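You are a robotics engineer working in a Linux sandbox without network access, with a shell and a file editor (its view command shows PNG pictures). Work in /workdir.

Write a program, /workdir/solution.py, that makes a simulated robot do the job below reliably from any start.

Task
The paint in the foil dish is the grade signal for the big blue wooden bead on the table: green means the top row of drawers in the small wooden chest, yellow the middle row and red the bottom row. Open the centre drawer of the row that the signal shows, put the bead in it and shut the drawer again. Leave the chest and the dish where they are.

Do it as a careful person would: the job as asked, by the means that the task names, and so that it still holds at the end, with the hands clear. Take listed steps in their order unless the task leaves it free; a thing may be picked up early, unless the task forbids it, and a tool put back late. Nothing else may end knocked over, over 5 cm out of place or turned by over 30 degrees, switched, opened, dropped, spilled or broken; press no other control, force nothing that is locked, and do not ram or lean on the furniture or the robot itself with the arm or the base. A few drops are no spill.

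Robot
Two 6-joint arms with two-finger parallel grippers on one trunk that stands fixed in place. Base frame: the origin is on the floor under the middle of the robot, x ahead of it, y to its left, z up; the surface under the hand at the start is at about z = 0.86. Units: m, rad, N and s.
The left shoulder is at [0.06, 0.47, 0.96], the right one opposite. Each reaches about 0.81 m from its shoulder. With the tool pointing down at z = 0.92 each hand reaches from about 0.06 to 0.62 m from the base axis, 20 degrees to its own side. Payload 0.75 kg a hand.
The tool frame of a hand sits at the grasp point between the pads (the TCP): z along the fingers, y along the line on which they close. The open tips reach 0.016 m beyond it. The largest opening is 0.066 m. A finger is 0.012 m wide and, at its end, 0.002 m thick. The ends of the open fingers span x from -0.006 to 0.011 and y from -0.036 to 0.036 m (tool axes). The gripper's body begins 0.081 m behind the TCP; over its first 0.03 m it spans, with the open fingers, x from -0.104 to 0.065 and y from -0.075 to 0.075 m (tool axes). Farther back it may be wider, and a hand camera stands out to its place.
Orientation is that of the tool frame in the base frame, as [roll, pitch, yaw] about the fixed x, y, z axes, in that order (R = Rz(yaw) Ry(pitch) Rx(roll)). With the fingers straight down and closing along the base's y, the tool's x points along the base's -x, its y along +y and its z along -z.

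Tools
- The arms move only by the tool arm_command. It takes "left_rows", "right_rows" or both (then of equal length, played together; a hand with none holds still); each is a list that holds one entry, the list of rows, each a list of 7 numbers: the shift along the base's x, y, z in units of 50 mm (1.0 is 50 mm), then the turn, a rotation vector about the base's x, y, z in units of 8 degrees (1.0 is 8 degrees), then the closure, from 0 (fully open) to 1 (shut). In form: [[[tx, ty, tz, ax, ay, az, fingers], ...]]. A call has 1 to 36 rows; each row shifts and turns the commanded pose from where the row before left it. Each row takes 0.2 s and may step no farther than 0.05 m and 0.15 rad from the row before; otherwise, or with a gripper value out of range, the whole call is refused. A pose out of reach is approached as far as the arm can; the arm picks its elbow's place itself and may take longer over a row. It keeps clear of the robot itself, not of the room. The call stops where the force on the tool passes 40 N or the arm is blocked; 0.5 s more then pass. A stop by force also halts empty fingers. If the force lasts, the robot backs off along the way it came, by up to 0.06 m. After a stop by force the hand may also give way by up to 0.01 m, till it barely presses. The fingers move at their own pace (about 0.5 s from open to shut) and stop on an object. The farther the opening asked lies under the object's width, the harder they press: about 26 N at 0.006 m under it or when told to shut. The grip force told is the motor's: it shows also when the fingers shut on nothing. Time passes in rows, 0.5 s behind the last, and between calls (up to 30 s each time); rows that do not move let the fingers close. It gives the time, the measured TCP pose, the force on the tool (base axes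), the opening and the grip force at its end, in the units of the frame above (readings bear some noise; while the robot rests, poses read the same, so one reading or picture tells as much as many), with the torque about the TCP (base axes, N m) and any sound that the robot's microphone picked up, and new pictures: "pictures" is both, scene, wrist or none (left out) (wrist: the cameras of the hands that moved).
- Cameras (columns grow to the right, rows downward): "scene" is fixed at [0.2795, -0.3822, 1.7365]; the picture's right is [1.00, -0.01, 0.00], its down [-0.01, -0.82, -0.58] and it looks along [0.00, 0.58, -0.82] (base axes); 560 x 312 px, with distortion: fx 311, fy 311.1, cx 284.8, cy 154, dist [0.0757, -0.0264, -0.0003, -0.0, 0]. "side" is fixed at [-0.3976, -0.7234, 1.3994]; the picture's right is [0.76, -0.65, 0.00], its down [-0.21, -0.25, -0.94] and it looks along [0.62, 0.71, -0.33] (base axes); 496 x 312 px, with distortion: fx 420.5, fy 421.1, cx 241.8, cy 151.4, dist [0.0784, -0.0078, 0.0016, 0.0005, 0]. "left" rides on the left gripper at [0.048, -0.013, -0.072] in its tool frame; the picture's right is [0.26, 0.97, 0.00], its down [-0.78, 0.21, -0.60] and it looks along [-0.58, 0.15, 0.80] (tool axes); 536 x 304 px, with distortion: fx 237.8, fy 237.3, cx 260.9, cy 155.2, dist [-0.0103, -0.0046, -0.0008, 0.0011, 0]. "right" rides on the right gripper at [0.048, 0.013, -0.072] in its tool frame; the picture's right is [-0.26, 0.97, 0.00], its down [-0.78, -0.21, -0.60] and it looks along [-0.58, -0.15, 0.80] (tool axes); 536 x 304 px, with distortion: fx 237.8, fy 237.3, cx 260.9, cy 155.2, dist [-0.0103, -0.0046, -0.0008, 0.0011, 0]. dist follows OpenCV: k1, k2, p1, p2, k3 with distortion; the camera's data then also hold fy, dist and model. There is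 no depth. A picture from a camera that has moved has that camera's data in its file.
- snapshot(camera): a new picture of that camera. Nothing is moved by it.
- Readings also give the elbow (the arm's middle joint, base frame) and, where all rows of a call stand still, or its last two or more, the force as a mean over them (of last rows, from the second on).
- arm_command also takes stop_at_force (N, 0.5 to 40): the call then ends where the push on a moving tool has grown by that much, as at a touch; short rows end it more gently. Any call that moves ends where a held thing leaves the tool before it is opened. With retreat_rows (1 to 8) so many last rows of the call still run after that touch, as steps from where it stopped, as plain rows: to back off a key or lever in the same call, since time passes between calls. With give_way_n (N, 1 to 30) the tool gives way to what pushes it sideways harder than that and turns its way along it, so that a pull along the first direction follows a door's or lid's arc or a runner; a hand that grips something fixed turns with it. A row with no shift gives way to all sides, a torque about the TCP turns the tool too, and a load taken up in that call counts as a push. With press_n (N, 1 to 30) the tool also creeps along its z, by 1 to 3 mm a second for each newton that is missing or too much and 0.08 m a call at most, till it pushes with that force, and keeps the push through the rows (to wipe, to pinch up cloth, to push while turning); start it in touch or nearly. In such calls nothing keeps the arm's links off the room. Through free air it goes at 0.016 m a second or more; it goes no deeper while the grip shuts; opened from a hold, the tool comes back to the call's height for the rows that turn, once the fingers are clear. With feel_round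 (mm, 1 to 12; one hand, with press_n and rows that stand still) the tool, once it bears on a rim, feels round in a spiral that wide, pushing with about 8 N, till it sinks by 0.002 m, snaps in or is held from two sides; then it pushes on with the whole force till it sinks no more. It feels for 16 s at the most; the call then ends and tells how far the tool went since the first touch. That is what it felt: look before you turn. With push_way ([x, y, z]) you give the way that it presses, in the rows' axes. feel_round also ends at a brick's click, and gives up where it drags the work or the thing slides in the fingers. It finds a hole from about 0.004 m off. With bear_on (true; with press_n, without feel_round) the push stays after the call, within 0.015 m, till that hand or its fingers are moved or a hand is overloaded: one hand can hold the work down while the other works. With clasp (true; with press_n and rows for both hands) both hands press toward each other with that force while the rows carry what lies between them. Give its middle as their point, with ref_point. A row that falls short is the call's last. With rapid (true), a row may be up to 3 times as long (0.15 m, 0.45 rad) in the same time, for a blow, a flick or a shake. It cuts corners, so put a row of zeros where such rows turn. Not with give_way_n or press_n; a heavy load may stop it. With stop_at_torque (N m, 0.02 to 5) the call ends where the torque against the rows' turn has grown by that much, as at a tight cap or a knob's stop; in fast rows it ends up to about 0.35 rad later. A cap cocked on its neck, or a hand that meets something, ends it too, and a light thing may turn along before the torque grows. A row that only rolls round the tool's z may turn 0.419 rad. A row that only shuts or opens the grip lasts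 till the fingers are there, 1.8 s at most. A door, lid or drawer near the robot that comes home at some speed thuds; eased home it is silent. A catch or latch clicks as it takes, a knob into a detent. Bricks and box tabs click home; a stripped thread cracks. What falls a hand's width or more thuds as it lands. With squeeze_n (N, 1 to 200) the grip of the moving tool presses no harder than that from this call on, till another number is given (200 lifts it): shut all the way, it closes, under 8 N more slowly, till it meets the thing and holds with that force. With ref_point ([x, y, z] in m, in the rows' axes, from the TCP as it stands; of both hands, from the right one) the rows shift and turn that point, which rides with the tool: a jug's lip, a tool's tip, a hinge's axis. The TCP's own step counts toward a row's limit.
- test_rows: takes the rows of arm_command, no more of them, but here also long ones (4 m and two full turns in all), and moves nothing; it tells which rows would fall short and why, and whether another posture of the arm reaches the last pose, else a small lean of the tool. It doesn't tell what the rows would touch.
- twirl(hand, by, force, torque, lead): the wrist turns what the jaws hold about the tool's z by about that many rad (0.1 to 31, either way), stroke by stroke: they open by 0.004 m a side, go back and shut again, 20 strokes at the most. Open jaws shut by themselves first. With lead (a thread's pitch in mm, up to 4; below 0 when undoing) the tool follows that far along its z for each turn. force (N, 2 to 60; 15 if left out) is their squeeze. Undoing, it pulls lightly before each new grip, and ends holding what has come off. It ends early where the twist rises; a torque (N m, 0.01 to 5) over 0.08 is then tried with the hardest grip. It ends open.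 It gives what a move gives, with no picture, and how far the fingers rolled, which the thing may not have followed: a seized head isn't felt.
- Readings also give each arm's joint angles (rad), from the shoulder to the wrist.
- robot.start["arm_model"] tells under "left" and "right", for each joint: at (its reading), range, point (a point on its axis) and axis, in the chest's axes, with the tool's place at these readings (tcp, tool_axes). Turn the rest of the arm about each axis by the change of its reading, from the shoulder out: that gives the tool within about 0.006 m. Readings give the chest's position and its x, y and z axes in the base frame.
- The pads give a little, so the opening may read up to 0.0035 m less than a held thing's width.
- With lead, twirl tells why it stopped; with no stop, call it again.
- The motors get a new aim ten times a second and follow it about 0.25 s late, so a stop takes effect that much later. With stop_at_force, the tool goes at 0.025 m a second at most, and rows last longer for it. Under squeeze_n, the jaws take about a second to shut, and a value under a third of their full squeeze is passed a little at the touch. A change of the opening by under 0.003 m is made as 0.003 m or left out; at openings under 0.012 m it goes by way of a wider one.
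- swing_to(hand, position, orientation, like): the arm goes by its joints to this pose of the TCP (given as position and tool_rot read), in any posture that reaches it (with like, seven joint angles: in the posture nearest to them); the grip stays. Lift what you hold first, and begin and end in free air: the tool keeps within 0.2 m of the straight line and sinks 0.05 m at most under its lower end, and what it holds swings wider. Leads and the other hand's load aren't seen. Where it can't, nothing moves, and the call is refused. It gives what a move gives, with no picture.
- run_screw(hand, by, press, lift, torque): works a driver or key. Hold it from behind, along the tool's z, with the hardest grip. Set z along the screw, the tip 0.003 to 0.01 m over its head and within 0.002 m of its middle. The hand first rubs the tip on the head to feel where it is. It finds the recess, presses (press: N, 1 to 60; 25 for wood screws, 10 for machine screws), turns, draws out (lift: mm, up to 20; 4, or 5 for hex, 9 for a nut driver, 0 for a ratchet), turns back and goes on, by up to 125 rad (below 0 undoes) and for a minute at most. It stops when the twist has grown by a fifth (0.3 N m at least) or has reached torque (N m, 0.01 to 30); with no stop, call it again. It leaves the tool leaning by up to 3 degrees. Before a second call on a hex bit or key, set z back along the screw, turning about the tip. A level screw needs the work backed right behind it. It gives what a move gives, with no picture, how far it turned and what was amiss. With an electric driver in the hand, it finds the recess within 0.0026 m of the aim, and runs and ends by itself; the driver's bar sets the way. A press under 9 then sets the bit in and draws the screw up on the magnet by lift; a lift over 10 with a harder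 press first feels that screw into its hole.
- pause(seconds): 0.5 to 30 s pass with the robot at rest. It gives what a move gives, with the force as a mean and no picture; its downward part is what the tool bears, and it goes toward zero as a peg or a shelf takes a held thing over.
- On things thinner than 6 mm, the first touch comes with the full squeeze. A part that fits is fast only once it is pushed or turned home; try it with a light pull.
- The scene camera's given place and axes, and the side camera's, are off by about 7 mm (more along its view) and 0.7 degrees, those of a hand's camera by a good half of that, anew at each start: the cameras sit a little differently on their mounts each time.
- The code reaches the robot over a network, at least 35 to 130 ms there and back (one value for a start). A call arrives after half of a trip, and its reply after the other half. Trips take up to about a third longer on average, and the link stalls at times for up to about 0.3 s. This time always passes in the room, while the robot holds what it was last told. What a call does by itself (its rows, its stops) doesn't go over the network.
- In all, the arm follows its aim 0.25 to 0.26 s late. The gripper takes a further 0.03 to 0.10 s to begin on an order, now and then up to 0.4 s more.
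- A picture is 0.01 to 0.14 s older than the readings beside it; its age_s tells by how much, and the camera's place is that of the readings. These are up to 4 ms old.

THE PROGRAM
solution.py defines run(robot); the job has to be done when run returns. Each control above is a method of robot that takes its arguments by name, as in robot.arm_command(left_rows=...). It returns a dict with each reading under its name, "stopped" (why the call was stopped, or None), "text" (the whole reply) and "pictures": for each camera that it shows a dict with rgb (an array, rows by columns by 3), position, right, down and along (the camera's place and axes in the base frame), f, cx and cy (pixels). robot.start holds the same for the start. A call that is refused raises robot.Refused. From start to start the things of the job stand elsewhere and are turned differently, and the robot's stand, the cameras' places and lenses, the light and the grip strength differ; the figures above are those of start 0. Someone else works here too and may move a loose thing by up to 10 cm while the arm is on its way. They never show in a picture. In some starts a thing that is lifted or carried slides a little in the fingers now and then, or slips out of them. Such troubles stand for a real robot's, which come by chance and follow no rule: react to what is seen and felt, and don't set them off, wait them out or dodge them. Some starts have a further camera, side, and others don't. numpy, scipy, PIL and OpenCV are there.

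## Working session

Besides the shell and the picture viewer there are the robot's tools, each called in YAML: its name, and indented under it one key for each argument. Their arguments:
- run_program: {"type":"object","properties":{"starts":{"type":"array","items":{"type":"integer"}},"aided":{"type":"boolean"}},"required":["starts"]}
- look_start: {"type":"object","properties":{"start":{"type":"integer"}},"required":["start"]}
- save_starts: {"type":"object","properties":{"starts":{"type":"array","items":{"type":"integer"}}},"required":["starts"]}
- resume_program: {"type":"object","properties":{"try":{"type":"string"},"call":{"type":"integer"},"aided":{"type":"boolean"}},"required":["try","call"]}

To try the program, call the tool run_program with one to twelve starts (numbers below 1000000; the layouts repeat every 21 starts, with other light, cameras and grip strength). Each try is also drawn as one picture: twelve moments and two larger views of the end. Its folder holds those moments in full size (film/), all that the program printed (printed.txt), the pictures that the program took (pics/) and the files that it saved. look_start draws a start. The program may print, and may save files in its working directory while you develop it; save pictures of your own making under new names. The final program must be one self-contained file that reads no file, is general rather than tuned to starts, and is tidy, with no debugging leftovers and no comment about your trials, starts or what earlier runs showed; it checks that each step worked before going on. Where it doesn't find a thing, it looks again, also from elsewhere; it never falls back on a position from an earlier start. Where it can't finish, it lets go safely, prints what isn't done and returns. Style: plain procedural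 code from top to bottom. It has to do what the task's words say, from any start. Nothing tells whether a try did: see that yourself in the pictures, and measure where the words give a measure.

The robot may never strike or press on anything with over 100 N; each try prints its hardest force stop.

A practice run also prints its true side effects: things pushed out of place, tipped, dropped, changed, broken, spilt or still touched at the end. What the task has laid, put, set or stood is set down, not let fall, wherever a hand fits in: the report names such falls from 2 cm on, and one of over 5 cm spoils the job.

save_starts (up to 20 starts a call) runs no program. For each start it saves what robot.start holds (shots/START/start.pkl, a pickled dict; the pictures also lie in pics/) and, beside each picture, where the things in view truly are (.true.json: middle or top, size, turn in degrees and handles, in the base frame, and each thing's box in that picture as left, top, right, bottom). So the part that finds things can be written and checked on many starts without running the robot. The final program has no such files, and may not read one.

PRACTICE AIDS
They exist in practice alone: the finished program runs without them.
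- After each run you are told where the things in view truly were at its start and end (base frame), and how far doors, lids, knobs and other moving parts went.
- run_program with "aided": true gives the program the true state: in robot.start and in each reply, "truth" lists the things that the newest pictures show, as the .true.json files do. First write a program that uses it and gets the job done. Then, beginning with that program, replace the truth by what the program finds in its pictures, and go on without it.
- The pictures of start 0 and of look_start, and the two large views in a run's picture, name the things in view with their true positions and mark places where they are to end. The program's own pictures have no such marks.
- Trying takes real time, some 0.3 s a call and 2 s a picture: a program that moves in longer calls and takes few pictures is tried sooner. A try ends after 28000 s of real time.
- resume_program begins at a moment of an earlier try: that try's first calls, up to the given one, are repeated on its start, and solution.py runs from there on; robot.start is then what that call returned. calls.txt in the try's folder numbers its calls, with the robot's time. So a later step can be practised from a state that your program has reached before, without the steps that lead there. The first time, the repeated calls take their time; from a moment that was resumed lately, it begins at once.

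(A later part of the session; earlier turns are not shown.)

View /workdir/v/t40.png

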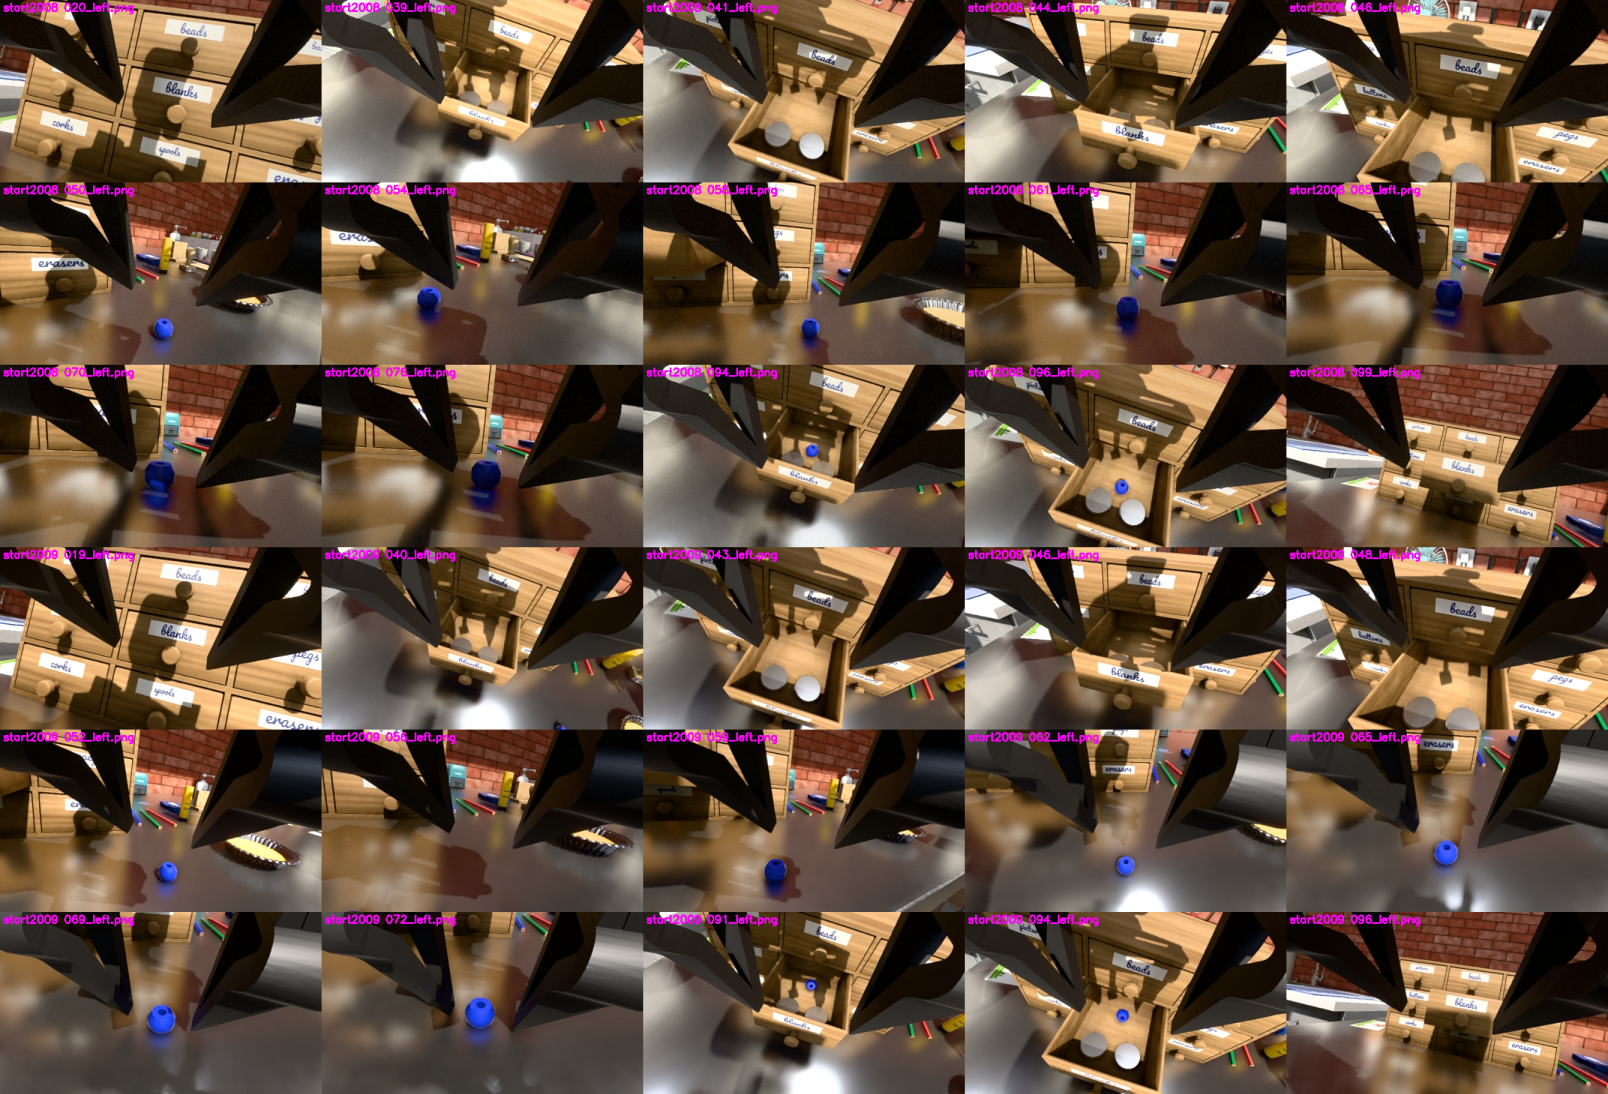

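View /workdir/runs/022_start2008/film.png

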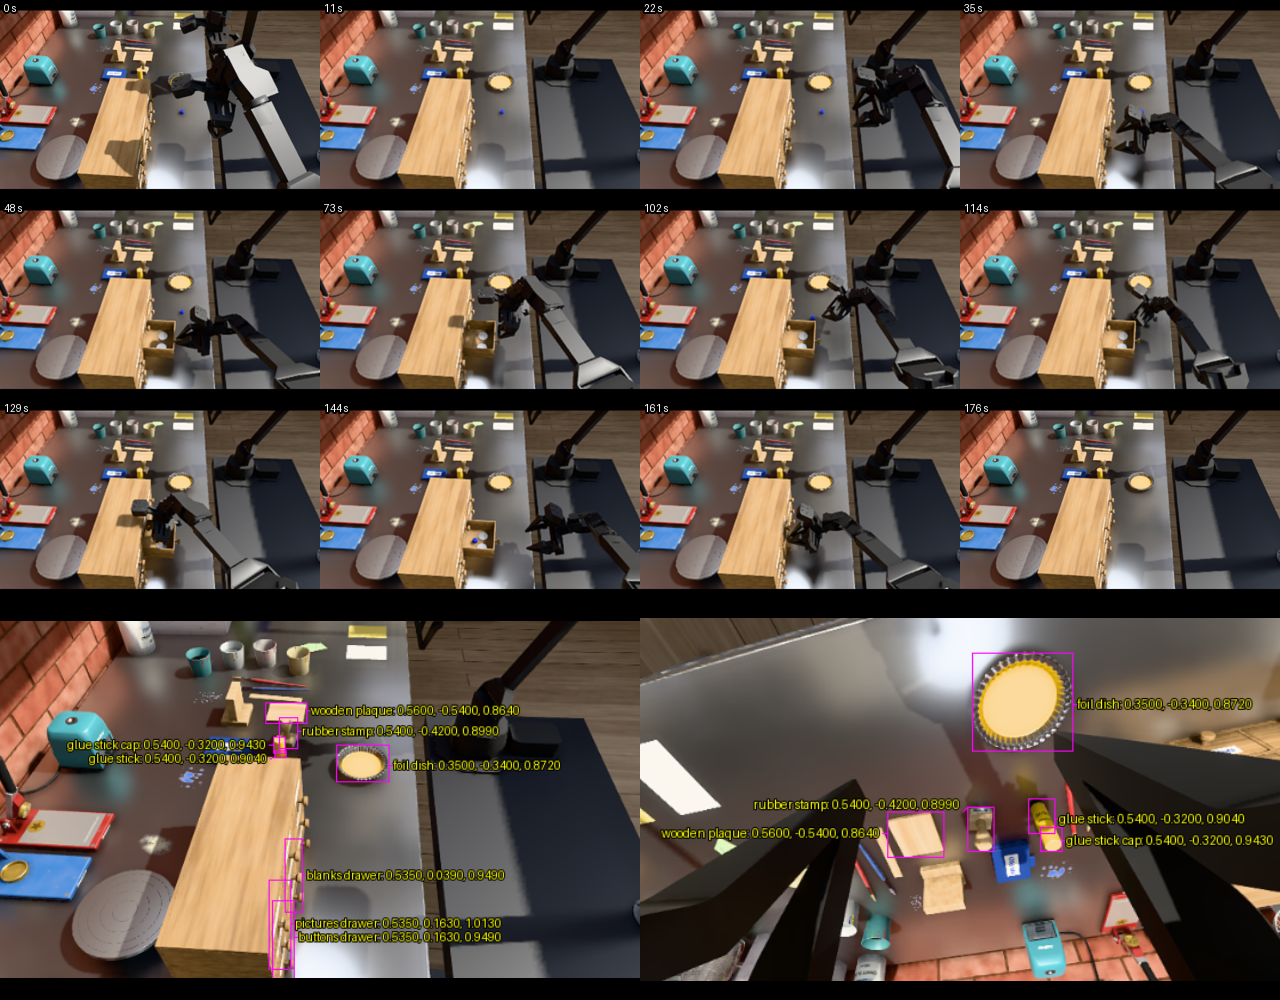

